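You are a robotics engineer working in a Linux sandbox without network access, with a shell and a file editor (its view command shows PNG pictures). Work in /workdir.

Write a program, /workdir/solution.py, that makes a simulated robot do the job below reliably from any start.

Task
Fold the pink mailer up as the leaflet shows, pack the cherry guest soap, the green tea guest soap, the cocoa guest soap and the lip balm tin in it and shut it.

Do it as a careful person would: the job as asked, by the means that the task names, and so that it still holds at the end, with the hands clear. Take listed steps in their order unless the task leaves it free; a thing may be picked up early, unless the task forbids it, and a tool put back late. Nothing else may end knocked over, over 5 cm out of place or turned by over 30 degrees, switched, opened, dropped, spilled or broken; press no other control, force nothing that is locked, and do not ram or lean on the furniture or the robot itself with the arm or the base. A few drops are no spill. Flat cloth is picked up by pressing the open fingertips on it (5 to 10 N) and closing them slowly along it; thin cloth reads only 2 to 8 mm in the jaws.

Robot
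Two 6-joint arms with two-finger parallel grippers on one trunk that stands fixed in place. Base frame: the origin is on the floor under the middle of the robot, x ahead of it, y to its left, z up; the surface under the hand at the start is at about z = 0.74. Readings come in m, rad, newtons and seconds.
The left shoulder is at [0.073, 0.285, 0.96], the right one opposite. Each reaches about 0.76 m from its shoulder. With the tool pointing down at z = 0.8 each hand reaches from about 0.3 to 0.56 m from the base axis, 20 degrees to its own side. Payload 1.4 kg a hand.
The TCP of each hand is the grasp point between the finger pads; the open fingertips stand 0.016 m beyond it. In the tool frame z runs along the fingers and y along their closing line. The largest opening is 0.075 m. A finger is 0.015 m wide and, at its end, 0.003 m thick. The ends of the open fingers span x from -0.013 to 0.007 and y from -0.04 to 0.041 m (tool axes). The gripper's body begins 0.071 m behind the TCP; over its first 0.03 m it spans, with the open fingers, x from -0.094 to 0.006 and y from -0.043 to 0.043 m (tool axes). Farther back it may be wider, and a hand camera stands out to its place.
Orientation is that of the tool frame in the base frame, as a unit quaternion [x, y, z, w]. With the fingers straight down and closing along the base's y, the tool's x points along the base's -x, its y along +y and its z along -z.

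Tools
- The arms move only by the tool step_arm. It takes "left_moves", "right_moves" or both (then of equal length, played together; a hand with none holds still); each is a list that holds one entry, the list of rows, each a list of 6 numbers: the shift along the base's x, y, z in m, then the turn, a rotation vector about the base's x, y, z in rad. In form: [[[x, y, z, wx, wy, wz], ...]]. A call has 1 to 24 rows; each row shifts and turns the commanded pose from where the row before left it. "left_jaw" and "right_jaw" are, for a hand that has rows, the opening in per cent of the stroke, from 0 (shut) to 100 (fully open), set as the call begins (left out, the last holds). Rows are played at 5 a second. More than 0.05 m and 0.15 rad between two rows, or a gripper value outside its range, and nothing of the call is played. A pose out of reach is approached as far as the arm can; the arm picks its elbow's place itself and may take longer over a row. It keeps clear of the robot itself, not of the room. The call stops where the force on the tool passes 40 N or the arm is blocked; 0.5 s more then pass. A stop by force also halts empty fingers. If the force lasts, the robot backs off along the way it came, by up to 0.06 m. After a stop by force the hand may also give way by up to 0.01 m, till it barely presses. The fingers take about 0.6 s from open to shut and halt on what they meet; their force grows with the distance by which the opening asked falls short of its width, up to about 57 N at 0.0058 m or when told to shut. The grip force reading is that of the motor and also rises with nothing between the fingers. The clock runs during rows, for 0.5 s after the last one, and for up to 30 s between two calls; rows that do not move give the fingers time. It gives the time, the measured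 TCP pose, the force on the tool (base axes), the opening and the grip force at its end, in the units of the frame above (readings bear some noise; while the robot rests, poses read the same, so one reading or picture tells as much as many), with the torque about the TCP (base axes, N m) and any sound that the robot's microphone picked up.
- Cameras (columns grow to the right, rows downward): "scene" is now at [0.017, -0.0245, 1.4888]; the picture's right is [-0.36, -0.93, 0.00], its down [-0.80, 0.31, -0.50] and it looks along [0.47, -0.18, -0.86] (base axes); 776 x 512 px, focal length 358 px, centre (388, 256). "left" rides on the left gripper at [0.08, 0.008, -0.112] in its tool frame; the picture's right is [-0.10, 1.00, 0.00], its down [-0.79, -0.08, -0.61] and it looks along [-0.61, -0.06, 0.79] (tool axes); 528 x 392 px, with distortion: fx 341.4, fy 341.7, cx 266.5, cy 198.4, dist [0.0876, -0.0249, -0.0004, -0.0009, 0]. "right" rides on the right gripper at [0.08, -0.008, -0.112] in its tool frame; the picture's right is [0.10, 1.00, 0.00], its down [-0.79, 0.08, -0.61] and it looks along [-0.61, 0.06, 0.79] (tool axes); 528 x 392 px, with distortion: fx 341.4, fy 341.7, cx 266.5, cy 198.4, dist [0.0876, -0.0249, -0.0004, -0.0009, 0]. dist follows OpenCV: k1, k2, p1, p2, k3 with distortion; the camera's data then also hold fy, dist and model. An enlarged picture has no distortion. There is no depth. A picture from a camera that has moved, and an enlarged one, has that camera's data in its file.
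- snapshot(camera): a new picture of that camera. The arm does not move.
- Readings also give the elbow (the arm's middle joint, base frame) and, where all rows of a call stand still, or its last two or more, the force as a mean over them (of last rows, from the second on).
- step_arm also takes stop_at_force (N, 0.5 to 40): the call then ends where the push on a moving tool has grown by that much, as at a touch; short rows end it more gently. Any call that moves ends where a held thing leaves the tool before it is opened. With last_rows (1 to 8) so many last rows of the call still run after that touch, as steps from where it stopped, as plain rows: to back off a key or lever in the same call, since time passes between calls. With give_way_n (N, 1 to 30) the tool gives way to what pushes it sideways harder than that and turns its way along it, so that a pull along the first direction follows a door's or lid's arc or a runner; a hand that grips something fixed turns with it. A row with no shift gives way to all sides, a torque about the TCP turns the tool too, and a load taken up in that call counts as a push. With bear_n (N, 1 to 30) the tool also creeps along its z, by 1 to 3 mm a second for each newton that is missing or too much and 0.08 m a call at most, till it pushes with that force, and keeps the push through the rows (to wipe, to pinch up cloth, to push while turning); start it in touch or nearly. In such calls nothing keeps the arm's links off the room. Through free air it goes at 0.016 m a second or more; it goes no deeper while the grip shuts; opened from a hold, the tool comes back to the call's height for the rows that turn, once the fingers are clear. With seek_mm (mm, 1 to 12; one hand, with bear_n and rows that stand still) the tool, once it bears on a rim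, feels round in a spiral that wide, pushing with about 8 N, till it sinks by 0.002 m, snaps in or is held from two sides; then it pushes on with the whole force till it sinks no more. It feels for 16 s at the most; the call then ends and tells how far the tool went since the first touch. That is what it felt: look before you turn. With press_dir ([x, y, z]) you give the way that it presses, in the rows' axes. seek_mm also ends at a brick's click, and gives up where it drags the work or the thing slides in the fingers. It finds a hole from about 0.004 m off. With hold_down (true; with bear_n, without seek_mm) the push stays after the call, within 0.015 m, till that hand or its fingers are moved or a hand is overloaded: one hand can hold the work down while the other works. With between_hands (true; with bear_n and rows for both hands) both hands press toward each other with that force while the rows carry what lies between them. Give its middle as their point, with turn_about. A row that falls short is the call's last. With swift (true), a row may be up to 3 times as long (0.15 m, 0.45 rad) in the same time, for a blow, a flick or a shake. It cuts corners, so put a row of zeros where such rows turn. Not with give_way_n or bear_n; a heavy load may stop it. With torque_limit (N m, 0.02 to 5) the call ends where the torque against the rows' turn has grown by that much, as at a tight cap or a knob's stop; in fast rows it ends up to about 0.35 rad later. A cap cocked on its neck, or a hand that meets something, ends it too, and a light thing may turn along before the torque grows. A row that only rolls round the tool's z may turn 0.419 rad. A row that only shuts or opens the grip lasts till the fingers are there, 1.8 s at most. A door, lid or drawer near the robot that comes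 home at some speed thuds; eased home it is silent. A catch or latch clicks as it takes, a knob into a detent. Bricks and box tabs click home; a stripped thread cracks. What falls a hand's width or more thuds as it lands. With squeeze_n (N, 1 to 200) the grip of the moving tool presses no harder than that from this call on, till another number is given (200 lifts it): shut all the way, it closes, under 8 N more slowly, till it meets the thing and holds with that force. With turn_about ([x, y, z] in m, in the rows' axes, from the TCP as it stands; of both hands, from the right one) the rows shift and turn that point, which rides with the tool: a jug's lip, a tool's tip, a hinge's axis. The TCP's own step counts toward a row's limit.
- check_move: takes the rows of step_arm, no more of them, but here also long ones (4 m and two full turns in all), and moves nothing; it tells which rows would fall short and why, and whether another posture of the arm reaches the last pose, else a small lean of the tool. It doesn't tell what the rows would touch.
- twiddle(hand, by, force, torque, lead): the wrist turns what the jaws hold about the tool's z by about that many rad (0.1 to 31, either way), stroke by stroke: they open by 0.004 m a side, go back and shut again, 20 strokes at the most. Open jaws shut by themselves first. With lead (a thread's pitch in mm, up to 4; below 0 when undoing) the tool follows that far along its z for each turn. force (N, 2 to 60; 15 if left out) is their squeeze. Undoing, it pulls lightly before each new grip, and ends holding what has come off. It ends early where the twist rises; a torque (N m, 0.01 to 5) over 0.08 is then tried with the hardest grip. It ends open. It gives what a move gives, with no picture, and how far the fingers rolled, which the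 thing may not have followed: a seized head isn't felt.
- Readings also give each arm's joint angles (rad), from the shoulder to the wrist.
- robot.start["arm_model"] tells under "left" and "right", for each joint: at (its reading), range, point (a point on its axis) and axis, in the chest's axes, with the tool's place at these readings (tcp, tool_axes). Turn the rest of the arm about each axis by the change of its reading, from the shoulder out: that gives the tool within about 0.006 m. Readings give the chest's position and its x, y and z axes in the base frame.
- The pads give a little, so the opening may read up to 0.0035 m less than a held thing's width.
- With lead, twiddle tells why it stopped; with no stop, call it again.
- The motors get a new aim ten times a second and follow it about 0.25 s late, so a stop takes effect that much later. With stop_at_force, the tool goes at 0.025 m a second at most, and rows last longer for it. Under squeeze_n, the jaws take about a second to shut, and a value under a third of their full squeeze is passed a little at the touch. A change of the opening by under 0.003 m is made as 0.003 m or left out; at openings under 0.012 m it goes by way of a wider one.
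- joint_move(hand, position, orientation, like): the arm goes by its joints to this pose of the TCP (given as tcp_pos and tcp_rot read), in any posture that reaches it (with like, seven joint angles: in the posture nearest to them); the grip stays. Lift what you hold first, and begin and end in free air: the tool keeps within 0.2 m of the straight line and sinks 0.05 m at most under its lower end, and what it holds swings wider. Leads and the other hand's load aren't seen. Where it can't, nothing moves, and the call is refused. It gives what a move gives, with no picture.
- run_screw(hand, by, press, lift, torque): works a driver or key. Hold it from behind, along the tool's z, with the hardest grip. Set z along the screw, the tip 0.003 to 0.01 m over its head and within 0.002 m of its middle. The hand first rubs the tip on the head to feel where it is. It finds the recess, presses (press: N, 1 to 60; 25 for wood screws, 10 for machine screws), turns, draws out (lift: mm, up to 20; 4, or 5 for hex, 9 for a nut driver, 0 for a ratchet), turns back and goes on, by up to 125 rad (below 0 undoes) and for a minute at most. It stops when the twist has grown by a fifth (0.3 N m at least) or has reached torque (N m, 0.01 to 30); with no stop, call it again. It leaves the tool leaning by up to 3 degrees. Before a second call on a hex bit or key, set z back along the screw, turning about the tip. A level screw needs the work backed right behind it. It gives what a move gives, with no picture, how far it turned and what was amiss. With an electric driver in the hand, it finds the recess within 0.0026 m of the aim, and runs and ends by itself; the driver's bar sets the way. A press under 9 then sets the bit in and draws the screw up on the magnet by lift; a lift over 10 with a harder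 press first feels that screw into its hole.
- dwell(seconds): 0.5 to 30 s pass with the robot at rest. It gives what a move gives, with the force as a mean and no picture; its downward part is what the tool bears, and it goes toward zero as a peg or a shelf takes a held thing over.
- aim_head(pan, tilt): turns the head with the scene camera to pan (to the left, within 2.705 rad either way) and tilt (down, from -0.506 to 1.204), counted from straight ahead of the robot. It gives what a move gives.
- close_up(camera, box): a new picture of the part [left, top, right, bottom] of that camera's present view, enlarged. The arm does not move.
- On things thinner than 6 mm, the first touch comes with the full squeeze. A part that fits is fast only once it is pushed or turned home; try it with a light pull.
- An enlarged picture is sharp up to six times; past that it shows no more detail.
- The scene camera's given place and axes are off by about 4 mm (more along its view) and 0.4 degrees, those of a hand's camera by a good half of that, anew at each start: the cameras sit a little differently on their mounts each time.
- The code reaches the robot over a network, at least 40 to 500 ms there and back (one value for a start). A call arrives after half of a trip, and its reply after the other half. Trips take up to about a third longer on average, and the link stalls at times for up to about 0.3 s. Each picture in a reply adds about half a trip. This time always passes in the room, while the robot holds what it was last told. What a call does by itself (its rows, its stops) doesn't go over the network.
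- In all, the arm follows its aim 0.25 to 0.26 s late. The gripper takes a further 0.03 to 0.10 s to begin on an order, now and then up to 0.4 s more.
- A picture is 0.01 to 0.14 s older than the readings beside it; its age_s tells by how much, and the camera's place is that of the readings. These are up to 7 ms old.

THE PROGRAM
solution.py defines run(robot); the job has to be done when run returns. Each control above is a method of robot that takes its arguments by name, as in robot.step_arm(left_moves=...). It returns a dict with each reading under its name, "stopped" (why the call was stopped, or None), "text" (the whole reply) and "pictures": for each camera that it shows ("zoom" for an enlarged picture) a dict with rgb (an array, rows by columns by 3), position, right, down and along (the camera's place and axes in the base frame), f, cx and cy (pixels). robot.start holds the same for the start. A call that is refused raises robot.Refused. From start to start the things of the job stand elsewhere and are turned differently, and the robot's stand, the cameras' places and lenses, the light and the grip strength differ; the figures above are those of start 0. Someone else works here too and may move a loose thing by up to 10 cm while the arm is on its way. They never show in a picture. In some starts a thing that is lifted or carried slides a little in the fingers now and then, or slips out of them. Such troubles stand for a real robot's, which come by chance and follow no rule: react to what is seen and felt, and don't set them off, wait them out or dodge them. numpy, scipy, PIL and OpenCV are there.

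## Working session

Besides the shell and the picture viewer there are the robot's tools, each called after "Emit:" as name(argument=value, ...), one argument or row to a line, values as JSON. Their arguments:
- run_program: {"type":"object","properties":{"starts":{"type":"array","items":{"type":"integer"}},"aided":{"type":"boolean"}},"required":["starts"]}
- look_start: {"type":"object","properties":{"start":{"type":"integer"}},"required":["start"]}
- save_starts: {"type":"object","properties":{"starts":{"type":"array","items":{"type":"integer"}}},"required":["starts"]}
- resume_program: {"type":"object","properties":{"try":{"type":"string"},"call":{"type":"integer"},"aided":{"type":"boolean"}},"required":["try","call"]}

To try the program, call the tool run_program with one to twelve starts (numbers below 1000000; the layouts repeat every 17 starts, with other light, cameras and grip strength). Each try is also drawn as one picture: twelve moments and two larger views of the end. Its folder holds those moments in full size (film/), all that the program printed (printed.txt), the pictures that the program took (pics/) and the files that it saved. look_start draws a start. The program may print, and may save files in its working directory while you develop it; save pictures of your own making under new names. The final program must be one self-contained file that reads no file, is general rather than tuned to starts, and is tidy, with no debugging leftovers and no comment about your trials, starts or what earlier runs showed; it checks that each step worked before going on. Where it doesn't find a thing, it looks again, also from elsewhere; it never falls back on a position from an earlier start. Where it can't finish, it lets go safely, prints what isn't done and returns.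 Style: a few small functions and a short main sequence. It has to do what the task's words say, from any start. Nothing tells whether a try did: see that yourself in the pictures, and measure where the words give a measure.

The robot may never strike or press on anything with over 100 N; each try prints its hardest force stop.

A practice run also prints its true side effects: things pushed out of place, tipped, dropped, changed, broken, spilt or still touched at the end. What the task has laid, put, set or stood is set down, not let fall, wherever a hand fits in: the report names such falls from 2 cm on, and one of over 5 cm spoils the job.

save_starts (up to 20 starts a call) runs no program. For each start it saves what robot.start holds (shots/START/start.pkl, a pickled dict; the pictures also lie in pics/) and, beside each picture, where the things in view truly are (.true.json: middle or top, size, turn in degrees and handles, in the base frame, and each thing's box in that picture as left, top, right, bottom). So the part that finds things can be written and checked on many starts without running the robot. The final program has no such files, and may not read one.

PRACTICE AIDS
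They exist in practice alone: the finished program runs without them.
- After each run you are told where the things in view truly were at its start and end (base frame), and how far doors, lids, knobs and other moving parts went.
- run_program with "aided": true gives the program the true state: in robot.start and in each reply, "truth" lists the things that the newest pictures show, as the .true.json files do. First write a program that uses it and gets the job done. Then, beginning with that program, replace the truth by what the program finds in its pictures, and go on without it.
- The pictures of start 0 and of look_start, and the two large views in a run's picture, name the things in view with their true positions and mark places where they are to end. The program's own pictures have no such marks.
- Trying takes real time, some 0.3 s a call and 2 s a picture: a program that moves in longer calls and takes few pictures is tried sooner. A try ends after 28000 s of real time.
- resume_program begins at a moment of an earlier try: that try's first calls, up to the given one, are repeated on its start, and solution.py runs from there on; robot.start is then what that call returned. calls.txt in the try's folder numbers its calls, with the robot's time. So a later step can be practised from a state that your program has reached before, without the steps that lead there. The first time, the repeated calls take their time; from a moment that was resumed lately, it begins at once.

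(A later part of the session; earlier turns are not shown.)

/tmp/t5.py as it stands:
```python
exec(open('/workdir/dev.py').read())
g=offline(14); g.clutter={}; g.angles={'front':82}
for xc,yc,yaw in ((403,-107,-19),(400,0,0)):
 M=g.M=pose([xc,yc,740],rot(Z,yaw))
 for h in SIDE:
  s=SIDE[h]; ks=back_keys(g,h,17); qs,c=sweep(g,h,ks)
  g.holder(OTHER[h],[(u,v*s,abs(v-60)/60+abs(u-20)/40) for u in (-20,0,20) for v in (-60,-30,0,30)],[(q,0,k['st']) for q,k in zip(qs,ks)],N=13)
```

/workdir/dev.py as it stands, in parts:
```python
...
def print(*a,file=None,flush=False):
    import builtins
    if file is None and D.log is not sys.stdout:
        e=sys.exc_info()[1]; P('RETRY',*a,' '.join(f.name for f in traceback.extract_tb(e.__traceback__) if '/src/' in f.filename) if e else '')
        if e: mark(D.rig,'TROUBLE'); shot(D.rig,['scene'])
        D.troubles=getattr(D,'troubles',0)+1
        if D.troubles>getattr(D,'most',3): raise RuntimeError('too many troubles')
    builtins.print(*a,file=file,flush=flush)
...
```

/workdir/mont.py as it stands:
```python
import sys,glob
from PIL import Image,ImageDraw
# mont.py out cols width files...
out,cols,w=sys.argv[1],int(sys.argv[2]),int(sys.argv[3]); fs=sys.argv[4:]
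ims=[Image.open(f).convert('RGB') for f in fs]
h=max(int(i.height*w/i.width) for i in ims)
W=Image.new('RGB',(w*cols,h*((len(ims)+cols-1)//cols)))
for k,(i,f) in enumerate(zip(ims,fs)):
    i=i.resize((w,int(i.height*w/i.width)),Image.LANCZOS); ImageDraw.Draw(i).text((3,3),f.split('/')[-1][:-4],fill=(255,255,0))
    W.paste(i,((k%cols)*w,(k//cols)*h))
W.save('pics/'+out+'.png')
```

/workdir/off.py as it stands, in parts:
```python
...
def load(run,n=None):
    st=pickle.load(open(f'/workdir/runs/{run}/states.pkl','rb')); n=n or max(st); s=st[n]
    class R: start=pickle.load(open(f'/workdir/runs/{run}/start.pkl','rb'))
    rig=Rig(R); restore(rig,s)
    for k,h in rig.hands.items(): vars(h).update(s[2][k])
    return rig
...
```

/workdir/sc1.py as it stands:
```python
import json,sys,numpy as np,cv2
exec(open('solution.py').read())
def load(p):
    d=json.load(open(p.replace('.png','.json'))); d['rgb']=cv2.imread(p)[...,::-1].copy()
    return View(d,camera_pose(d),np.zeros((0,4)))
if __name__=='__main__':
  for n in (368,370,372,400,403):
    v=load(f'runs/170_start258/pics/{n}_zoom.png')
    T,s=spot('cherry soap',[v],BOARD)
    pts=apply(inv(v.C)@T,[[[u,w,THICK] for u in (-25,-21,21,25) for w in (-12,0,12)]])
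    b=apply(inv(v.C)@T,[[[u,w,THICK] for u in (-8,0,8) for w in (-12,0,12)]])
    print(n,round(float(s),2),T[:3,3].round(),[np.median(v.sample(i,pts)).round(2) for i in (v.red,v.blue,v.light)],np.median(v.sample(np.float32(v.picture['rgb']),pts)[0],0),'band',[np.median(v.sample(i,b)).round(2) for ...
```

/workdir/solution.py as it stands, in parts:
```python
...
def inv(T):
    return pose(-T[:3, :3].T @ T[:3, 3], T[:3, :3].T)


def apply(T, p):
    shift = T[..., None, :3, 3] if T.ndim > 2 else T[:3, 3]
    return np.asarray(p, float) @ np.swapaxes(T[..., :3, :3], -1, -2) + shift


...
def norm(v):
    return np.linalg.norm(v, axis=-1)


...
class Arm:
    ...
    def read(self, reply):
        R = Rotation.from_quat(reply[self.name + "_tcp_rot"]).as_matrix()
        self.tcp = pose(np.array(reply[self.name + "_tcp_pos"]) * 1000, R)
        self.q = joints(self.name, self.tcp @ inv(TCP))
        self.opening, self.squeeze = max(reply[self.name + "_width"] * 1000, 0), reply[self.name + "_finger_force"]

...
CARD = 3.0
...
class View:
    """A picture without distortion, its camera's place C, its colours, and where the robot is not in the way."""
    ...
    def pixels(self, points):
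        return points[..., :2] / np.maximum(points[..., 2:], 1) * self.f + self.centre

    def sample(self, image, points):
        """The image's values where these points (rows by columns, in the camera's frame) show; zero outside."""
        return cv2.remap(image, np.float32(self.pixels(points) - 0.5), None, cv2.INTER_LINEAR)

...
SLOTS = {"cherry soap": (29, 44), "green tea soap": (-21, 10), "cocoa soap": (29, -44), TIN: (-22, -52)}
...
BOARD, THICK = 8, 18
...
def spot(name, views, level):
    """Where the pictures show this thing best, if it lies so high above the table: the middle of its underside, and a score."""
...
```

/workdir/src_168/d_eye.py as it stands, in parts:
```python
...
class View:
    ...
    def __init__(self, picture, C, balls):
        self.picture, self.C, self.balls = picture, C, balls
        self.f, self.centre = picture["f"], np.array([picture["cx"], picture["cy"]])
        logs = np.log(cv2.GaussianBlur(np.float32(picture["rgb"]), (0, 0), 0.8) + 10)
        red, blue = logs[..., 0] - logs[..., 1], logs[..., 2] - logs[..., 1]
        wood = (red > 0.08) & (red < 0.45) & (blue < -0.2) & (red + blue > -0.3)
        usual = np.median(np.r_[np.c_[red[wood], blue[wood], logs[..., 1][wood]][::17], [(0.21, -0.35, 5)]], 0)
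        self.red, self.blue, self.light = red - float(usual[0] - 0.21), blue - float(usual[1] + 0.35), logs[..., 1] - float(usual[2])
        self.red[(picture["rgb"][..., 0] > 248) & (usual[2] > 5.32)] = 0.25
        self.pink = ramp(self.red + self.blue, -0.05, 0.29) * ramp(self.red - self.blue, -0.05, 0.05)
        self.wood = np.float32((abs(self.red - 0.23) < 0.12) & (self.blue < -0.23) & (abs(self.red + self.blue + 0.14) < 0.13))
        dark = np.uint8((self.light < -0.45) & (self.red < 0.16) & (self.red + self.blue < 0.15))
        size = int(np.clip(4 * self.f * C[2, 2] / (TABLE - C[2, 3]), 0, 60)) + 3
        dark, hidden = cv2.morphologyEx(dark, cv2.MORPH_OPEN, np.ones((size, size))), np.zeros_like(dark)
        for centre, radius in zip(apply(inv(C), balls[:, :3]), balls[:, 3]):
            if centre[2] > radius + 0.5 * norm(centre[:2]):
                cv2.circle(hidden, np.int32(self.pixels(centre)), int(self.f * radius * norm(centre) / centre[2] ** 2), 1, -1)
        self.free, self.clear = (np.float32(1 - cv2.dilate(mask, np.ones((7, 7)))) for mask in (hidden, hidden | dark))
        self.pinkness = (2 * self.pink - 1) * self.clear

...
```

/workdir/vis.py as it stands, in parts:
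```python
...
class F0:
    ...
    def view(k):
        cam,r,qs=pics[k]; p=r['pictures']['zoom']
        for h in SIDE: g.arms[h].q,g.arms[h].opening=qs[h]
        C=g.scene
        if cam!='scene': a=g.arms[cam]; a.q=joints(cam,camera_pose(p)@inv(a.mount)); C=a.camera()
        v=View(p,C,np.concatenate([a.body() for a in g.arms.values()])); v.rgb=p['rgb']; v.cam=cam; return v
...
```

```bash
cd /workdir && ls -la gd2.pkl; grep -l "is not found" runs/1[4-9]*_start*/printed.txt runs/1[4-9]*_start*/log.txt 2>/dev/null; ls -d runs/1[4-9]*_start* | wc -l; grep -n "spot(\|sight(\|likeness(" solution.py; grep -n "^def find_things" -A32 solution.py; grep -n "^def view_from" -A22 solution.py; grep -n "^def take_stock" -A28 solution.py; cat t25.py | head -40
```

```text
-rw-r--r-- 1 agent agent 185761437 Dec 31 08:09 gd2.pkl
runs/142_start9/printed.txt
runs/146_start12/printed.txt
runs/170_start258/printed.txt
runs/142_start9/log.txt
runs/146_start12/log.txt
127
1575:def likeness(view, colour):
1603:def spot(name, views, level):
1609:        white = view.light - view.red if name == TIN else likeness(view, BAND)
1610:        sums += weight * [view.sample(image, points) for image in (likeness(view, COLOURS[name]), white, view.free)]
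1621:def sight(rig, name, view):
1623:    T, score = spot(name, [view], BOARD)
1627:        T, score = spot(name, [view], level)
1638:        if sight(rig, name, view_from(hand, target, avoid=tried)):
1664:        require(attempt < 3 and sight(hand.rig, name, look(hand.rig, hand)), f"the {name} is not where it was")
1688:    if not sight(rig, name, look(rig, hand)):
1818:    rig.goods = {name: spot(name, views, BOARD)[0] for name in SLOTS}
1816:def find_things(rig):
1817-    views = survey(rig)
1818-    rig.goods = {name: spot(name, views, BOARD)[0] for name in SLOTS}
1819-    for view in views:
1820-        rig.ground.add(view, rig.M)
1821-    rig.ground.settle(rig.goods.values())
1822-
1823-
1824-def hold_front(rig):
1825-    """Gets a hand to hold the front wall: from above if it stands, else by prying it off the table."""
1826-    if rig.angles.get("front", 0) > 38:
1827-        hand = min(rig.hands.values(), key=lambda hand: worry(hand.room(hand.posture(held_key(hand).T), 3, mates=())))
1828-        take(hand, "front", FRONT_GRIPS, ({}, dict(front=90)))
1829-    else:
1830-        hand = lay_out(rig)
1831-        take_front_wall(hand)
1832-        break_back_crease(hand)
1833-    return hand
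1834-
1835-
1836-def stand_walls(rig):
1837-    hand = next((hand for hand in rig.hands.values() if hand.held), None) or hold_front(rig)
1838-    if hand.angle("back") < 55:
1839-        raise_back_wall(hand.mate)
1840-    raise_front_wall(hand)
1841-    hold_box(hand, prop_jobs, back=10)
1842-    fold_ears(hand.mate)
1843-    prop_walls(hand.mate)
1844-
1845-
1846-def set_box(hand):
1847-    """Slides the folded box to where it is packed and shut best, lets go and sees that it holds together."""
1848-    rig = hand.rig
819:def view_from(hand, target, avoid=(), side=Z):
820-    """Takes the hand's camera to a near place toward that side from which the other arm does not hide the target, and looks."""
821-    q = viewpoints(hand, [target])
822-    require(len(q), f"the {hand.name} hand finds no place to look from")
823-    line, others = hand.camera(q)[:, None, :3, 3] - target, hand.mate.body()
824-    along = np.clip(((others[:, :3] - target) * line).sum(-1) / RANGE ** 2, 0.25, 1)
825-    hidden = ramp((norm(target + along[..., None] * line - others[:, :3]) - others[:, 3]).min(1), 90, 0)
826-    cost = 3 * hidden + 0.4 * abs(q - hand.q).max(1) - line[:, 0] @ side / RANGE + sum(3 * ramp(norm(q - a), 1.5, 0) for a in avoid)
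827-    hand.travel(q[cost.argmin()])
828-    hand.idle = True
829-    return look(hand.rig, hand)
830-
831-
832-def place_camera(view, M, spread, sure, least=0.55):
833-    """Where a camera truly is as seen from the flat mailer at M, with the covariance; nothing if the view is poor."""
834-    near = M if sure else seek_mailer([view], M, {}, 50, 10)[0]
835-    x, covariance, count, share = fit(MAILER, [view], [view.pink], lambda x: panels(view.C @ inv(view.C @ nudge(x)) @ near, {}),
836-                                      np.repeat(spread, 3), (24, 16, 10, 6, 3, 2, 2)[2 * sure:])
837-    return (inv(near) @ view.C @ nudge(x), covariance) if count > 125 * least and share > least else ()
838-
839-
840-def fit_errors(rig, sights):
841-    """Sets the arms' errors and the mailer's place so that they explain where the hands' cameras were found."""
1894:def take_stock(rig):
1895-    """Looks at how the mailer stands now, with every crease in doubt that is neither held nor locked."""
1896-    loose = {"back": 25, "lid": 25, "tuck": 25, "left_wing": 25, "right_wing": 25}
1897-    for hand in rig.hands.values():
1898-        if not hand.locked:
1899-            loose.update({hand.own(name): 30 for name in ("outer", "front_ear", "back_ear")})
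1900-    if any(hand.locked or hand.held == "base" for hand in rig.hands.values()):
1901-        del loose["back"]
1902-    elif not any(hand.held for hand in rig.hands.values()):
1903-        loose = {"front": 30, **loose}
1904-    rig.angles.update(lift=0, swing=0, roll=0)
1905-    inspect(next(hand for hand in rig.hands.values() if not hand.held), **loose)
1906-
1907-
1908-def attempt(rig, step):
1909-    """Tries a step until it has worked, each time from what is seen anew. Tells whether it has."""
1910-    for count in range(5):
1911-        try:
1912-            if count and rig.goods:
1913-                take_stock(rig)
1914-            step(rig)
1915-            return True
1916-        except (Trouble, ValueError, IndexError, cv2.error) as trouble:
1917-            print(f"Trouble: {trouble}.")
1918-            clear_hands(rig, keep_hold=count < 3)
1919-    return False
1920-
1921-
1922-def run(robot):
exec(open('t10.py').read().split("if __name__")[0])
import glob
for R in sorted(glob.glob('runs/166_start*')+glob.glob('runs/165_start2[12][2589]'),key=lambda R:int(R.split('start')[1])%17):
    if not os.path.exists(R+'/survey.pkl'): continue
    M,items,vs=pickle.load(open(R+'/survey.pkl','rb'))
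    class Rb: start=pickle.load(open(R+'/start.pkl','rb'))
    rig=Rig(Rb); rig.M=M; rig.ground.add(View(*vs[-1]),M); o=[]
    for h in rig.hands.values():
        h.q=h.aim=h.solve(pose([240,350*SIDE[h.name],930],tool(20*SIDE[h.name])))
    for h in rig.hands.values():
        side=SIDE[h.name]*Y
        for targets in (apply(rig.M, [ZERO, 80 * X, 70 * side]), [rig.M[:3, 3] + 60 * X + 300 * side]):
            e=rig.ground.ends; n=len(viewpoints(h,targets)); rig.ground.ends=(-470,470); n2=len(viewpoints(h,targets)); rig.ground.ends=(-2000,2000); o.append(f'{len(viewpoints(h,targets))}>{n}>{n2}'); rig.ground.ends=e
    print(int(R.split('start')[1])%17,iv(xyy(M)),iv(rig.ground.ends),*o)
```

```bash
cd /workdir && cat off.py | head -50; grep -l gd2.pkl *.py; python3 - <<'E'
import pickle
d=pickle.load(open('/workdir/gd2.pkl','rb'))
print(len(d), len({x[0].split('/')[3] for x in d}), sorted({x[0].split('/')[3] for x in d}))
E
```

```text
exec(open('/workdir/dev.py').read())
import sys
def load(run,n=None):
    st=pickle.load(open(f'/workdir/runs/{run}/states.pkl','rb')); n=n or max(st); s=st[n]
    class R: start=pickle.load(open(f'/workdir/runs/{run}/start.pkl','rb'))
    rig=Rig(R); restore(rig,s)
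    for k,h in rig.hands.items(): vars(h).update(s[2][k])
    return rig
import json
from PIL import Image
def pic(f):
    j=json.load(open(f[:-4]+'.json')); j['rgb']=np.array(Image.open(f).convert('RGB')); return j
def handview(rig,f):
    p=pic(f); C=camera_pose(p)
    if p['rgb'].shape[1]>600: return View(p,rig.scene,np.zeros((0,4)))
    def err(h): q=joints(h.name,C@inv(h.mount)); return np.maximum(np.maximum(LOW-q,q-HIGH),0).sum()+0.001*norm(C[:3,3]-shoulder(h.name))/500
    h=min(rig.hands.values(),key=err) if not hasattr(rig,'force') else rig.hands[rig.force]
    h.q=joints(h.name,C@inv(h.mount)); v=View(p,h.camera(),h.body()); v.hand=h.name; return v
gd2.py
t4.py
t5.py
297 12 ['141_start13', '141_start8', '142_start0', '142_start1', '142_start10', '142_start11', '142_start12', '142_start14', '142_start15', '142_start16', '142_start7', '142_start9']
```

```bash
cd /workdir && cat t5.py; cat > sc2.py <<'E'
import pickle,sys,time
exec(open('solution.py').read())
data=pickle.load(open('gd2.pkl','rb'))
old=likeness
def new(view, colour):
    red=np.where(view.picture["rgb"][...,0]>248, np.maximum(view.red,colour[0][0]), view.red)
    d = sum(((image - middle) / spread) ** 2 for image, middle, spread in zip((red, view.blue, view.light), *colour))
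    return np.float32(1 / (1 + d * d))
gain=float(sys.argv[1]); name='cherry soap'; out=[]
t0=time.time()
for f,(p,C,balls),truth,M in data[::int(sys.argv[2])]:
    p=dict(p); p['rgb']=np.uint8(np.clip(p['rgb']*gain,0,255)); v=View(p,C,balls)
    T0=truth[name]; c=apply(inv(C),T0[:3,3]+THICK*Z); px=v.pixels(c)
    vis=c[2]>60 and 20<px[0]<508 and 20<px[1]<372 and v.sample(v.free,c[None,None])[0,0]>0.5
    inbox=(abs((inv(M)@T0)[:2,3])<[55,88]).all()
    row=[f,vis,inbox]
    for fn in (old,new):
        likeness=fn
        T,s=spot(name,[v],CARD if inbox else BOARD); row+=[float(s),float(norm((T-T0)[:2,3]))]
    out.append(row)
pickle.dump(out,open(f'sc2_{gain}.pkl','wb'))
for k,l in ((3,'old'),(5,'new')):
    good=[r[k] for r in out if r[k+1]<15]; bad=sorted([(round(r[k],2),r[0].split('runs/')[1]) for r in out if r[k+1]>=15])[::-1]
    print(gain,l,'hits>0.42',sum(g>0.42 for g in good),'of visible',sum(r[1] for r in out),'false>0.42',sum(b[0]>0.42 for b in bad),bad[:4])
print(time.time()-t0)
E
(OMP_NUM_THREADS=1 python3 sc2.py 1.0 1 > sc2a.txt 2>&1 &  OMP_NUM_THREADS=1 python3 sc2.py 1.3 1 > sc2b.txt 2>&1; wait); cat sc2a.txt sc2b.txt
```

```text
exec(open('/workdir/dev.py').read())
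from builtins import print
data=pickle.load(open('gd2.pkl','rb')); good=[]; bad=[]; t0=time.time()
names=sys.argv[1:] or [TIN]
for name in SLOTS:
  if name[:3] not in [n[:3] for n in names]: continue
  good=[]; bad=[]; n=0
  for f,v,tr,M in data:
    v=View(*v); T=tr[name]
    if T[2,3]>752: continue
    pts=apply(inv(v.C),grid(np.arange(-16,17,4),np.arange(-16,17,4),[18]).reshape(9,9,3)+T[:3,3])
    vis=v.sample(v.free,pts).mean()>.95 and MAILER.cast(inv(v.C)@panels(M,{**{f'{h}_{k}':90 for h in SIDE for k in ('outer','top','inner','front_ear','back_ear')},'front':90,'back':90}),pts.reshape(-1,3))[0].min()>1
    F,s=spot(name,[v],BOARD); e=norm((F-T)[:2,3]); box=T[2,3]<745.5
    if e<12: good.append((round(float(s),2),'BI'[int(box)],vis,f[-28:-9].replace('/pics','')))
    else: bad.append((round(float(s),2),'BI'[int(box)],vis,f[-28:-9].replace('/pics',''),iv((inv(M)@F)[:2,3])))
  print(name,'found',len(good),'lowest visible',*[g for g in sorted(good) if g[2]][:8],sep='\n  '); print(' median',np.median([g[0] for g in good]),'missed though visible',*[b for b in bad if b[2]],'worst false',*sorted(bad)[-6:],sep='\n  ')
print(time.time()-t0)
1.0 old hits>0.42 111 of visible 140 false>0.42 0 [(0.42, '141_start8/pics/363_zoom.png'), (0.41, '142_start9/pics/465_zoom.png'), (0.4, '142_start12/pics/423_zoom.png'), (0.38, '142_start1/pics/426_zoom.png')]
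1.0 new hits>0.42 111 of visible 140 false>0.42 0 [(0.41, '142_start9/pics/465_zoom.png'), (0.4, '142_start12/pics/423_zoom.png'), (0.38, '142_start1/pics/426_zoom.png'), (0.36, '142_start11/pics/337_zoom.png')]
341.0694398880005
1.3 old hits>0.42 89 of visible 140 false>0.42 3 [(0.44, '142_start12/pics/423_zoom.png'), (0.43, '142_start9/pics/372_zoom.png'), (0.43, '142_start10/pics/327_zoom.png'), (0.4, '142_start15/pics/348_zoom.png')]
1.3 new hits>0.42 103 of visible 140 false>0.42 0 [(0.4, '142_start9/pics/465_zoom.png'), (0.39, '142_start12/pics/423_zoom.png'), (0.38, '142_start1/pics/426_zoom.png'), (0.36, '142_start10/pics/396_zoom.png')]
322.2654013633728
```

```bash
cd /workdir && cat > sc3.py <<'E'
import pickle,sys,time
exec(open('solution.py').read())
data=pickle.load(open('gd2.pkl','rb'))
old=likeness
def new(view, colour):
    red=view.red+(view.picture["rgb"][...,0]>248)*np.clip(colour[0][0]-view.red,0,0.25)
    d = sum(((image - middle) / spread) ** 2 for image, middle, spread in zip((red, view.blue, view.light), *colour))
    return np.float32(1 / (1 + d * d))
gain=float(sys.argv[1])
for name in SLOTS:
  out=[]; t0=time.time()
  for f,(p,C,balls),truth,M in data:
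    p=dict(p); p['rgb']=np.uint8(np.clip(p['rgb']*gain,0,255)); v=View(p,C,balls)
    T0=truth[name]; c=apply(inv(C),T0[:3,3]+THICK*Z); px=v.pixels(c)
    vis=c[2]>60 and 20<px[0]<508 and 20<px[1]<372 and v.sample(v.free,c[None,None])[0,0]>0.5
    inbox=(abs((inv(M)@T0)[:2,3])<[55,88]).all()
    if (p['rgb'][...,0]>248).mean()<0.001 or (not vis and hash(f)%3): continue
    row=[f,vis,inbox]
    for fn in (old,new):
        likeness=fn
        T,s=spot(name,[v],CARD if inbox else BOARD); row+=[float(s),float(norm((T-T0)[:2,3]))]
    out.append(row)
  pickle.dump(out,open(f'sc3_{gain}_{name[:3]}.pkl','wb'))
  for k,l in ((3,'old'),(5,'new')):
    good=[r[k] for r in out if r[k+1]<15]; bad=sorted([(round(r[k],2),r[0].split('runs/')[1][:-9]) for r in out if r[k+1]>=15])[::-1]
    print(gain,name,l,'hits',sum(g>0.42 for g in good),'/',sum(r[1] for r in out),'err',np.mean([r[k+1] for r in out if r[4]<15 and r[6]<15]).round(2),'false',sum(b[0]>0.42 for b in bad),bad[:3],flush=True)
  print('  drops',sorted((round(r[5]-r[3],2),round(r[3],2)) for r in out if r[4]<15)[:4],round(time.time()-t0),flush=True)
E
(OMP_NUM_THREADS=1 timeout 560 python3 sc3.py 1.0 > sc2a.txt 2>&1 &  OMP_NUM_THREADS=1 timeout 560 python3 sc3.py 1.3 > sc2b.txt 2>&1; wait); cat sc2a.txt sc2b.txt
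```

```text
1.0 cherry soap old hits 34 / 38 err 3.36 false 0 [(0.42, '141_start8/pics/363'), (0.36, '142_start11/pics/337'), (0.3, '141_start8/pics/440')]
1.0 cherry soap new hits 34 / 38 err 3.42 false 0 [(0.36, '142_start11/pics/337'), (0.36, '141_start8/pics/363'), (0.3, '141_start8/pics/440')]
  drops [(0.0, 0.36), (0.0, 0.46), (0.0, 0.56), (0.0, 0.56)] 60
1.0 green tea soap old hits 42 / 44 err 2.99 false 1 [(0.77, '142_start7/pics/437'), (0.33, '142_start1/pics/371'), (0.28, '142_start12/pics/476')]
1.0 green tea soap new hits 42 / 44 err 2.99 false 1 [(0.77, '142_start7/pics/437'), (0.33, '142_start1/pics/371'), (0.28, '142_start12/pics/476')]
  drops [(0.0, 0.61), (0.0, 0.64), (0.0, 0.81), (-0.0, 0.91)] 66
1.0 cocoa soap old hits 27 / 28 err 3.41 false 1 [(0.43, '142_start9/pics/415'), (0.37, '142_start16/pics/409'), (0.29, '142_start9/pics/385')]
1.0 cocoa soap new hits 27 / 28 err 3.48 false 1 [(0.44, '142_start9/pics/415'), (0.37, '142_start16/pics/409'), (0.29, '142_start9/pics/385')]
  drops [(0.0, 0.46), (0.0, 0.58), (0.0, 0.69), (0.0, 0.71)] 50
1.0 lip balm tin old hits 30 / 32 err 4.02 false 0 [(0.28, '142_start9/pics/364'), (0.21, '142_start16/pics/409'), (0.2, '142_start11/pics/337')]
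1.0 lip balm tin new hits 30 / 32 err 4.02 false 0 [(0.28, '142_start9/pics/364'), (0.21, '142_start16/pics/409'), (0.2, '142_start11/pics/337')]
  drops [(0.0, 0.5), (0.0, 0.6), (0.0, 0.81), (0.0, 0.83)] 39
1.3 cherry soap old hits 76 / 129 err 3.68 false 3 [(0.44, '142_start12/pics/423'), (0.43, '142_start9/pics/372'), (0.43, '142_start10/pics/327')]
1.3 cherry soap new hits 90 / 129 err 3.16 false 0 [(0.39, '142_start12/pics/423'), (0.38, '142_start1/pics/426'), (0.34, '142_start7/pics/359')]
  drops [(-0.08, 0.8), (-0.03, 0.93), (0.0, 0.57), (0.0, 0.57)] 211
1.3 green tea soap old hits 111 / 135 err 3.4 false 2 [(0.99, '141_start13/pics/352'), (0.78, '142_start7/pics/437'), (0.37, '141_start8/pics/383')]
1.3 green tea soap new hits 112 / 135 err 3.41 false 1 [(0.99, '141_start13/pics/352'), (0.37, '141_start8/pics/383'), (0.35, '142_start12/pics/445')]
  drops [(0.0, 0.17), (0.0, 0.26), (0.0, 0.33), (0.0, 0.35)] 192
```

```bash
cd /workdir && sed -i 's/^for name in SLOTS:/for name in [n for n in SLOTS if n[:3]==sys.argv[2]]:/' sc3.py && (OMP_NUM_THREADS=1 timeout 560 python3 sc3.py 1.3 coc > sc2a.txt 2>&1 &  OMP_NUM_THREADS=1 timeout 560 python3 sc3.py 1.3 lip > sc2b.txt 2>&1; wait); cat sc2a.txt sc2b.txt; python3 mont.py m 3 500 runs/142_start7/pics/437_zoom.png runs/141_start13/pics/352_zoom.png runs/142_start9/pics/415_zoom.png; cat build.sh; grep -ln "def likeness\|class View" src/*.py
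```

```text
1.3 cocoa soap old hits 90 / 117 err 2.89 false 3 [(0.51, '142_start14/pics/346'), (0.49, '142_start0/pics/407'), (0.48, '142_start0/pics/410')]
1.3 cocoa soap new hits 90 / 117 err 2.89 false 3 [(0.51, '142_start14/pics/346'), (0.5, '142_start0/pics/407'), (0.49, '142_start0/pics/410')]
  drops [(0.0, 0.36), (0.0, 0.37), (0.0, 0.37), (0.0, 0.42)] 178
1.3 lip balm tin old hits 92 / 108 err 3.46 false 1 [(0.48, '142_start14/pics/412'), (0.41, '142_start7/pics/423'), (0.41, '142_start10/pics/396')]
1.3 lip balm tin new hits 92 / 108 err 3.43 false 1 [(0.48, '142_start14/pics/412'), (0.41, '142_start7/pics/423'), (0.41, '142_start10/pics/396')]
  drops [(-0.01, 0.92), (0.0, 0.36), (0.0, 0.57), (0.0, 0.58)] 114
# builds the self-contained program
cat src/*.py > solution.py && python3 -m py_compile solution.py && wc solution.py
src/d_eye.py
src/j_goods.py
```

View /workdir/pics/m.png

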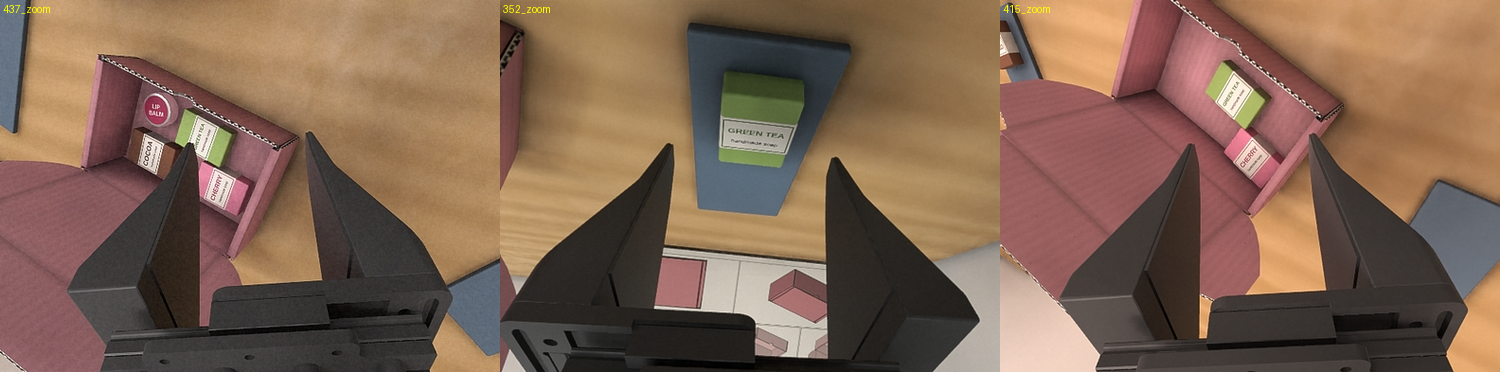

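```bash
cd /workdir && python3 - <<'E'
def sub(f,a,b):
    s=open(f).read(); assert s.count(a)==1,(f,a); open(f,'w').write(s.replace(a,b))
sub('src/d_eye.py','''        self.red[(picture["rgb"][..., 0] > 248) & (usual[2] > 5.32)] = 0.25
''','''        self.clipped = picture["rgb"][..., 0] > 248
        self.red[self.clipped & (usual[2] > 5.32)] = 0.25
''')
sub('src/j_goods.py','''def likeness(view, colour):
    d = sum(((image - middle) / spread) ** 2 for image, middle, spread in zip((view.red, view.blue, view.light), *colour))
''','''def likeness(view, colour):
    """How like this colour each pixel is. Where the picture's red is clipped, a thing may be redder than it looks."""
    red = view.red + view.clipped * np.clip(colour[0][0] - view.red, 0, 0.25)
    d = sum(((image - middle) / spread) ** 2 for image, middle, spread in zip((red, view.blue, view.light), *colour))
''')
E
bash build.sh && diff solution_169.py solution.py; python3 sc1.py | cut -c1-40; cp solution.py solution_171.py; md5sum solution.py
```

```text
 1931 12655 94173 solution.py
368c368,369
<         self.red[(picture["rgb"][..., 0] > 248) & (usual[2] > 5.32)] = 0.25
---
>         self.clipped = picture["rgb"][..., 0] > 248
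>         self.red[self.clipped & (usual[2] > 5.32)] = 0.25
1576c1577,1579
<     d = sum(((image - middle) / spread) ** 2 for image, middle, spread in zip((view.red, view.blue, view.light), *colour))
---
>     """How like this colour each pixel is. Where the picture's red is clipped, a thing may be redder than it looks."""
>     red = view.red + view.clipped * np.clip(colour[0][0] - view.red, 0, 0.25)
>     d = sum(((image - middle) / spread) ** 2 for image, middle, spread in zip((red, view.blue, view.light), *colour))
368 0.97 [440. 130. 748.] [np.float32(0.
370 0.97 [435. 150. 748.] [np.float32(0.
372 0.21 [442. 150. 748.] [np.float32(0.
400 1.05 [438. 132. 748.] [np.float32(0.
403 0.96 [442. 140. 748.] [np.float32(0.
0decb4a520ba357fd21f35dd121abdfc  solution.py
```

Emit:
run_program(
  starts=[260,261,262,263,264,265,266,272,273,274,275,276],
)

```text
start 260: the program ran to its end; ended at 808 s after 503 calls; force stops 0; side effects: none; picture: runs/171_start260/film.png
truly, at the start (base frame, m): pink mailer middle [0.294, -0.122, 0.741], turned -90.0 degrees; cherry guest soap middle [0.338, 0.173, 0.757], turned 7.0 degrees; pink mailer inside top [0.298, -0.122, 0.743], turned -90.0 degrees; green tea guest soap middle [0.326, 0.273, 0.757], turned 7.0 degrees; cocoa guest soap middle [0.441, -0.498, 0.757], turned 71.0 degrees; lip balm tin middle [0.346, -0.466, 0.757], turned 71.0 degrees; pink mailer left outer wall middle [0.294, 0.013, 0.741], turned to 0.0 degrees (shut 90.0, open 0.0); pink mailer right outer wall middle [0.293, -0.257, 0.741], turned to 0.0 degrees (shut 90.0, open 0.0); pink mailer right wall top middle [0.293, -0.292, 0.741], turned to 0.0 degrees (shut 90.0, open 0.0); pink mailer left wall top middle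 [0.295, 0.048, 0.741], turned to 0.0 degrees (shut 90.0, open 0.0); pink mailer right inner wall middle [0.293, -0.326, 0.741], turned to 0.0 degrees (shut 90.0, open 0.0); pink mailer left inner wall middle [0.295, 0.082, 0.741], turned to 0.0 degrees (shut 90.0, open 0.0); pink mailer left front ear middle [0.2, 0.007, 0.741], turned to -0.0 degrees (shut 90.0, open 0.0); pink mailer right back ear middle [0.387, -0.251, 0.741], turned to 0.0 degrees (shut 90.0, open 0.0); pink mailer right front ear middle [0.199, -0.25, 0.741], turned to -0.0 degrees (shut 90.0, open 0.0); pink mailer left back ear middle [0.389, 0.006, 0.741], turned to 0.0 degrees (shut 90.0, open 0.0)
truly, at the end (base frame, m): pink mailer middle [0.374, -0.076, 0.741], turned -109.0 degrees; cherry guest soap middle [0.421, -0.042, 0.752], turned -17.0 degrees; pink mailer inside top [0.377, -0.078, 0.743], turned -109.0 degrees; green tea guest soap middle [0.354, -0.069, 0.752], turned -21.0 degrees; order board middle [0.332, 0.223, 0.744], turned 7.0 degrees; sample board middle [0.394, -0.482, 0.744], turned 71.0 degrees; pink mailer right wall top middle [0.341, -0.171, 0.805], turned to 90.0 degrees (shut 90.0, open 0.0); pink mailer right outer wall middle [0.34, -0.174, 0.773], turned to 89.6 degrees (shut 90.0, open 0.0); pink mailer right lid wing middle [0.343, -0.164, 0.779], turned to 89.1 degrees (shut 90.0, open 0.0); pink mailer right back ear middle [0.374, -0.182, 0.771], turned to 89.6 degrees (shut 90.0, open 0.0); pink mailer left wall top middle [0.406, 0.018, 0.805], turned to 90.4 degrees (shut 90.0, open 0.0); pink mailer lid middle [0.374, -0.076, 0.802], turned to 90.9 degrees (shut 90.0, open 0.0); pink mailer left outer wall middle [0.407, 0.022, 0.773], turned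 to 89.6 degrees (shut 90.0, open 0.0); pink mailer left inner wall middle [0.405, 0.015, 0.773], turned to 88.9 degrees (shut 90.0, open 0.0); pink mailer left lid wing middle [0.404, 0.011, 0.779], turned to 89.1 degrees (shut 90.0, open 0.0); pink mailer front wall middle [0.313, -0.055, 0.773], turned to 89.2 degrees (shut 90.0, open 0.0)
truly, parts that move: pink mailer left outer wall turns from 90 (shut) to 0 (open) degrees: 0 at the start, 0 to 90.4 on the way, 89.6 at the end; pink mailer right outer wall turns from 90 (shut) to 0 (open) degrees: 0 at the start, 0 to 90.4 on the way, 89.6 at the end; pink mailer right wall top turns from 90 (shut) to 0 (open) degrees: 0 at the start, 0 to 98.1 on the way, 90 at the end; pink mailer left wall top turns from 90 (shut) to 0 (open) degrees: 0 at the start, -0.7 to 98.3 on the way, 90.4 at the end; pink mailer right inner wall turns from 90 (shut) to 0 (open) degrees: 0 at the start, 0 to 109.9 on the way, 89.3 at the end; pink mailer left inner wall turns from 90 (shut) to 0 (open) degrees: 0 at the start, -0.6 to 110.1 on the way, 88.9 at the end; pink mailer left front ear turns from 90 (shut) to 0 (open) degrees: -0 at the start, -0 to 152.1 on the way, 89.6 at the end; pink mailer right back ear turns from 90 (shut) to 0 (open) degrees: 0 at the start, -5 to 159.3 on the way, 89.6 at the end
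The mailer is folded, packed and shut.

start 261: the program ran to its end; ended at 850 s after 510 calls; force stops 0; side effects: none; picture: runs/171_start261/film.png
truly, at the start (base frame, m): pink mailer middle [0.466, -0.187, 0.741], turned -92.0 degrees; cherry guest soap middle [0.435, 0.124, 0.757], turned -90.0 degrees; pink mailer inside top [0.47, -0.187, 0.743], turned -92.0 degrees; green tea guest soap middle [0.535, 0.124, 0.757], turned -90.0 degrees; cocoa guest soap middle [0.421, -0.5, 0.757], turned -90.0 degrees; lip balm tin middle [0.521, -0.5, 0.757], turned -90.0 degrees; order board middle [0.485, 0.124, 0.744], turned -90.0 degrees; sample board middle [0.471, -0.5, 0.744], turned -90.0 degrees; pink mailer right front ear middle [0.367, -0.312, 0.741], turned to -0.0 degrees (shut 90.0, open 0.0); pink mailer right inner wall middle [0.458, -0.391, 0.741], turned to 0.0 degrees (shut 90.0, open 0.0); pink mailer right wall top middle [0.46, -0.356, 0.741], turned to 0.0 degrees (shut 90.0, open 0.0); pink mailer right outer wall middle [0.461, -0.322, 0.741], turned to 0.0 degrees (shut 90.0, open 0.0)
truly, at the end (base frame, m): pink mailer middle [0.381, -0.062, 0.741], turned -95.0 degrees; cherry guest soap middle [0.417, -0.009, 0.752], turned 170.0 degrees; green tea guest soap middle [0.362, -0.049, 0.752], turned 171.0 degrees; pink mailer right wall top middle [0.372, -0.162, 0.805], turned to 89.6 degrees (shut 90.0, open 0.0); sample board middle [0.471, -0.5, 0.744], turned -90.0 degrees; pink mailer right outer wall middle [0.372, -0.165, 0.773], turned to 89.6 degrees (shut 90.0, open 0.0); pink mailer right lid wing middle [0.373, -0.154, 0.779], turned to 89.1 degrees (shut 90.0, open 0.0); pink mailer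 left wall top middle [0.39, 0.038, 0.804], turned to 90.6 degrees (shut 90.0, open 0.0); order board middle [0.485, 0.124, 0.744], turned -90.0 degrees; pink mailer left outer wall middle [0.39, 0.041, 0.773], turned to 89.6 degrees (shut 90.0, open 0.0); pink mailer left inner wall middle [0.39, 0.034, 0.773], turned to 88.7 degrees (shut 90.0, open 0.0); pink mailer left lid wing middle [0.389, 0.03, 0.779], turned to 89.1 degrees (shut 90.0, open 0.0); pink mailer front wall middle [0.317, -0.056, 0.773], turned to 89.2 degrees (shut 90.0, open 0.0); pink mailer tuck flap middle [0.32, -0.057, 0.772], turned to 88.7 degrees (shut 90.0, open 0.0); pink mailer lid middle [0.381, -0.062, 0.802], turned to 90.9 degrees (shut 90.0, open 0.0); pink mailer back wall middle [0.444, -0.068, 0.773], turned to 91.2 degrees (shut 90.0, open 0.0)
truly, parts that move: pink mailer right front ear turns from 90 (shut) to 0 (open) degrees: -0 at the start, -0 to 160.5 on the way, 89.6 at the end; pink mailer right inner wall turns from 90 (shut) to 0 (open) degrees: 0 at the start, 0 to 110 on the way, 89.8 at the end; pink mailer right wall top turns from 90 (shut) to 0 (open) degrees: 0 at the start, 0 to 98.1 on the way, 89.6 at the end; pink mailer right outer wall turns from 90 (shut) to 0 (open) degrees: 0 at the start, 0 to 90.4 on the way, 89.6 at the end; pink mailer left inner wall turns from 90 (shut) to 0 (open) degrees: 0 at the start, 0 to 109.7 on the way, 88.7 at the end; pink mailer front wall turns from 90 (shut) to 0 (open) degrees: 0 at the start, 0 to 91.3 on the way, 89.2 at the end; pink mailer right back ear turns from 90 (shut) to 0 (open) degrees: 0 at the start, -6.8 to 163 on the way, 89.6 at the end; pink mailer back wall turns from 90 (shut) to 0 (open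) degrees: -0 at the start, -0 to 123.6 on the way, 91.2 at the end
Trouble: the left ears do not stay in.
The mailer is folded, packed and shut.

start 262: the program ran to its end; ended at 791 s after 477 calls; force stops 0; side effects: none; picture: runs/171_start262/film.png
truly, at the start (base frame, m): pink mailer middle [0.3, -0.036, 0.741], turned -110.0 degrees; cherry guest soap middle [0.339, 0.345, 0.757], turned -121.0 degrees; pink mailer inside top [0.304, -0.038, 0.743], turned -110.0 degrees; green tea guest soap middle [0.425, 0.295, 0.757], turned -121.0 degrees; cocoa guest soap middle [0.401, -0.391, 0.757], turned 77.0 degrees; lip balm tin middle [0.303, -0.369, 0.757], turned 77.0 degrees; pink mailer right back ear middle [0.345, -0.189, 0.741], turned to 0.0 degrees (shut 90.0, open 0.0); pink mailer left front ear middle [0.255, 0.117, 0.741], turned to -0.0 degrees (shut 90.0, open 0.0); pink mailer front wall middle [0.211, -0.004, 0.741], turned to 0.0 degrees (shut 90.0, open 0.0); pink mailer left outer wall middle [0.346, 0.091, 0.741], turned to 0.0 degrees (shut 90.0, open 0.0); pink mailer right outer wall middle [0.255, -0.163, 0.741], turned to 0.0 degrees (shut 90.0, open 0.0); pink mailer right wall top middle [0.243, -0.196, 0.741], turned to 0.0 degrees (shut 90.0, open 0.0); pink mailer right lid wing middle [0.441, -0.209, 0.741], turned to 0.0 degrees (shut 90.0, open 0.0); pink mailer right inner wall middle [0.231, -0.228, 0.741], turned to 0.0 degrees (shut 90.0, open 0.0); pink mailer left wall top middle [0.358, 0.124, 0.741], turned to 0.0 degrees (shut 90.0, open 0.0); pink mailer left inner wall middle [0.369, 0.156, 0.741], turned to 0.0 degrees (shut 90.0, open 0.0)
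truly, at the end (base frame, m): pink mailer middle [0.375, -0.041, 0.741], turned -98.0 degrees; pink mailer inside top [0.379, -0.042, 0.743], turned -98.0 degrees; green tea guest soap middle [0.356, -0.026, 0.752], turned 170.0 degrees; order board middle [0.382, 0.32, 0.744], turned -121.0 degrees; sample board middle [0.352, -0.38, 0.744], turned 77.0 degrees; pink mailer right wall top middle [0.361, -0.14, 0.804], turned to 90.5 degrees (shut 90.0, open 0.0); pink mailer right outer wall middle [0.36, -0.143, 0.773], turned to 89.6 degrees (shut 90.0, open 0.0); pink mailer left wall top middle [0.39, 0.058, 0.804], turned to 90.8 degrees (shut 90.0, open 0.0); pink mailer left front ear middle [0.355, 0.063, 0.772], turned to 89.6 degrees (shut 90.0, open 0.0); pink mailer right inner wall middle [0.361, -0.136, 0.773], turned to 88.9 degrees (shut 90.0, open 0.0); pink mailer right lid wing middle [0.362, -0.132, 0.779], turned to 89.1 degrees (shut 90.0, open 0.0); pink mailer left outer wall middle [0.39, 0.061, 0.773], turned to 89.6 degrees (shut 90.0, open 0.0); pink mailer right back ear middle [0.395, -0.145, 0.771], turned to 89.6 degrees (shut 90.0, open 0.0); pink mailer left inner wall middle [0.389, 0.054, 0.773], turned to 88.6 degrees (shut 90.0, open 0.0); pink mailer left lid wing middle [0.389, 0.05, 0.779], turned to 89.0 degrees (shut 90.0, open 0.0); pink mailer left back ear middle [0.424, 0.053, 0.771], turned to 89.6 degrees (shut 90.0, open 0.0)
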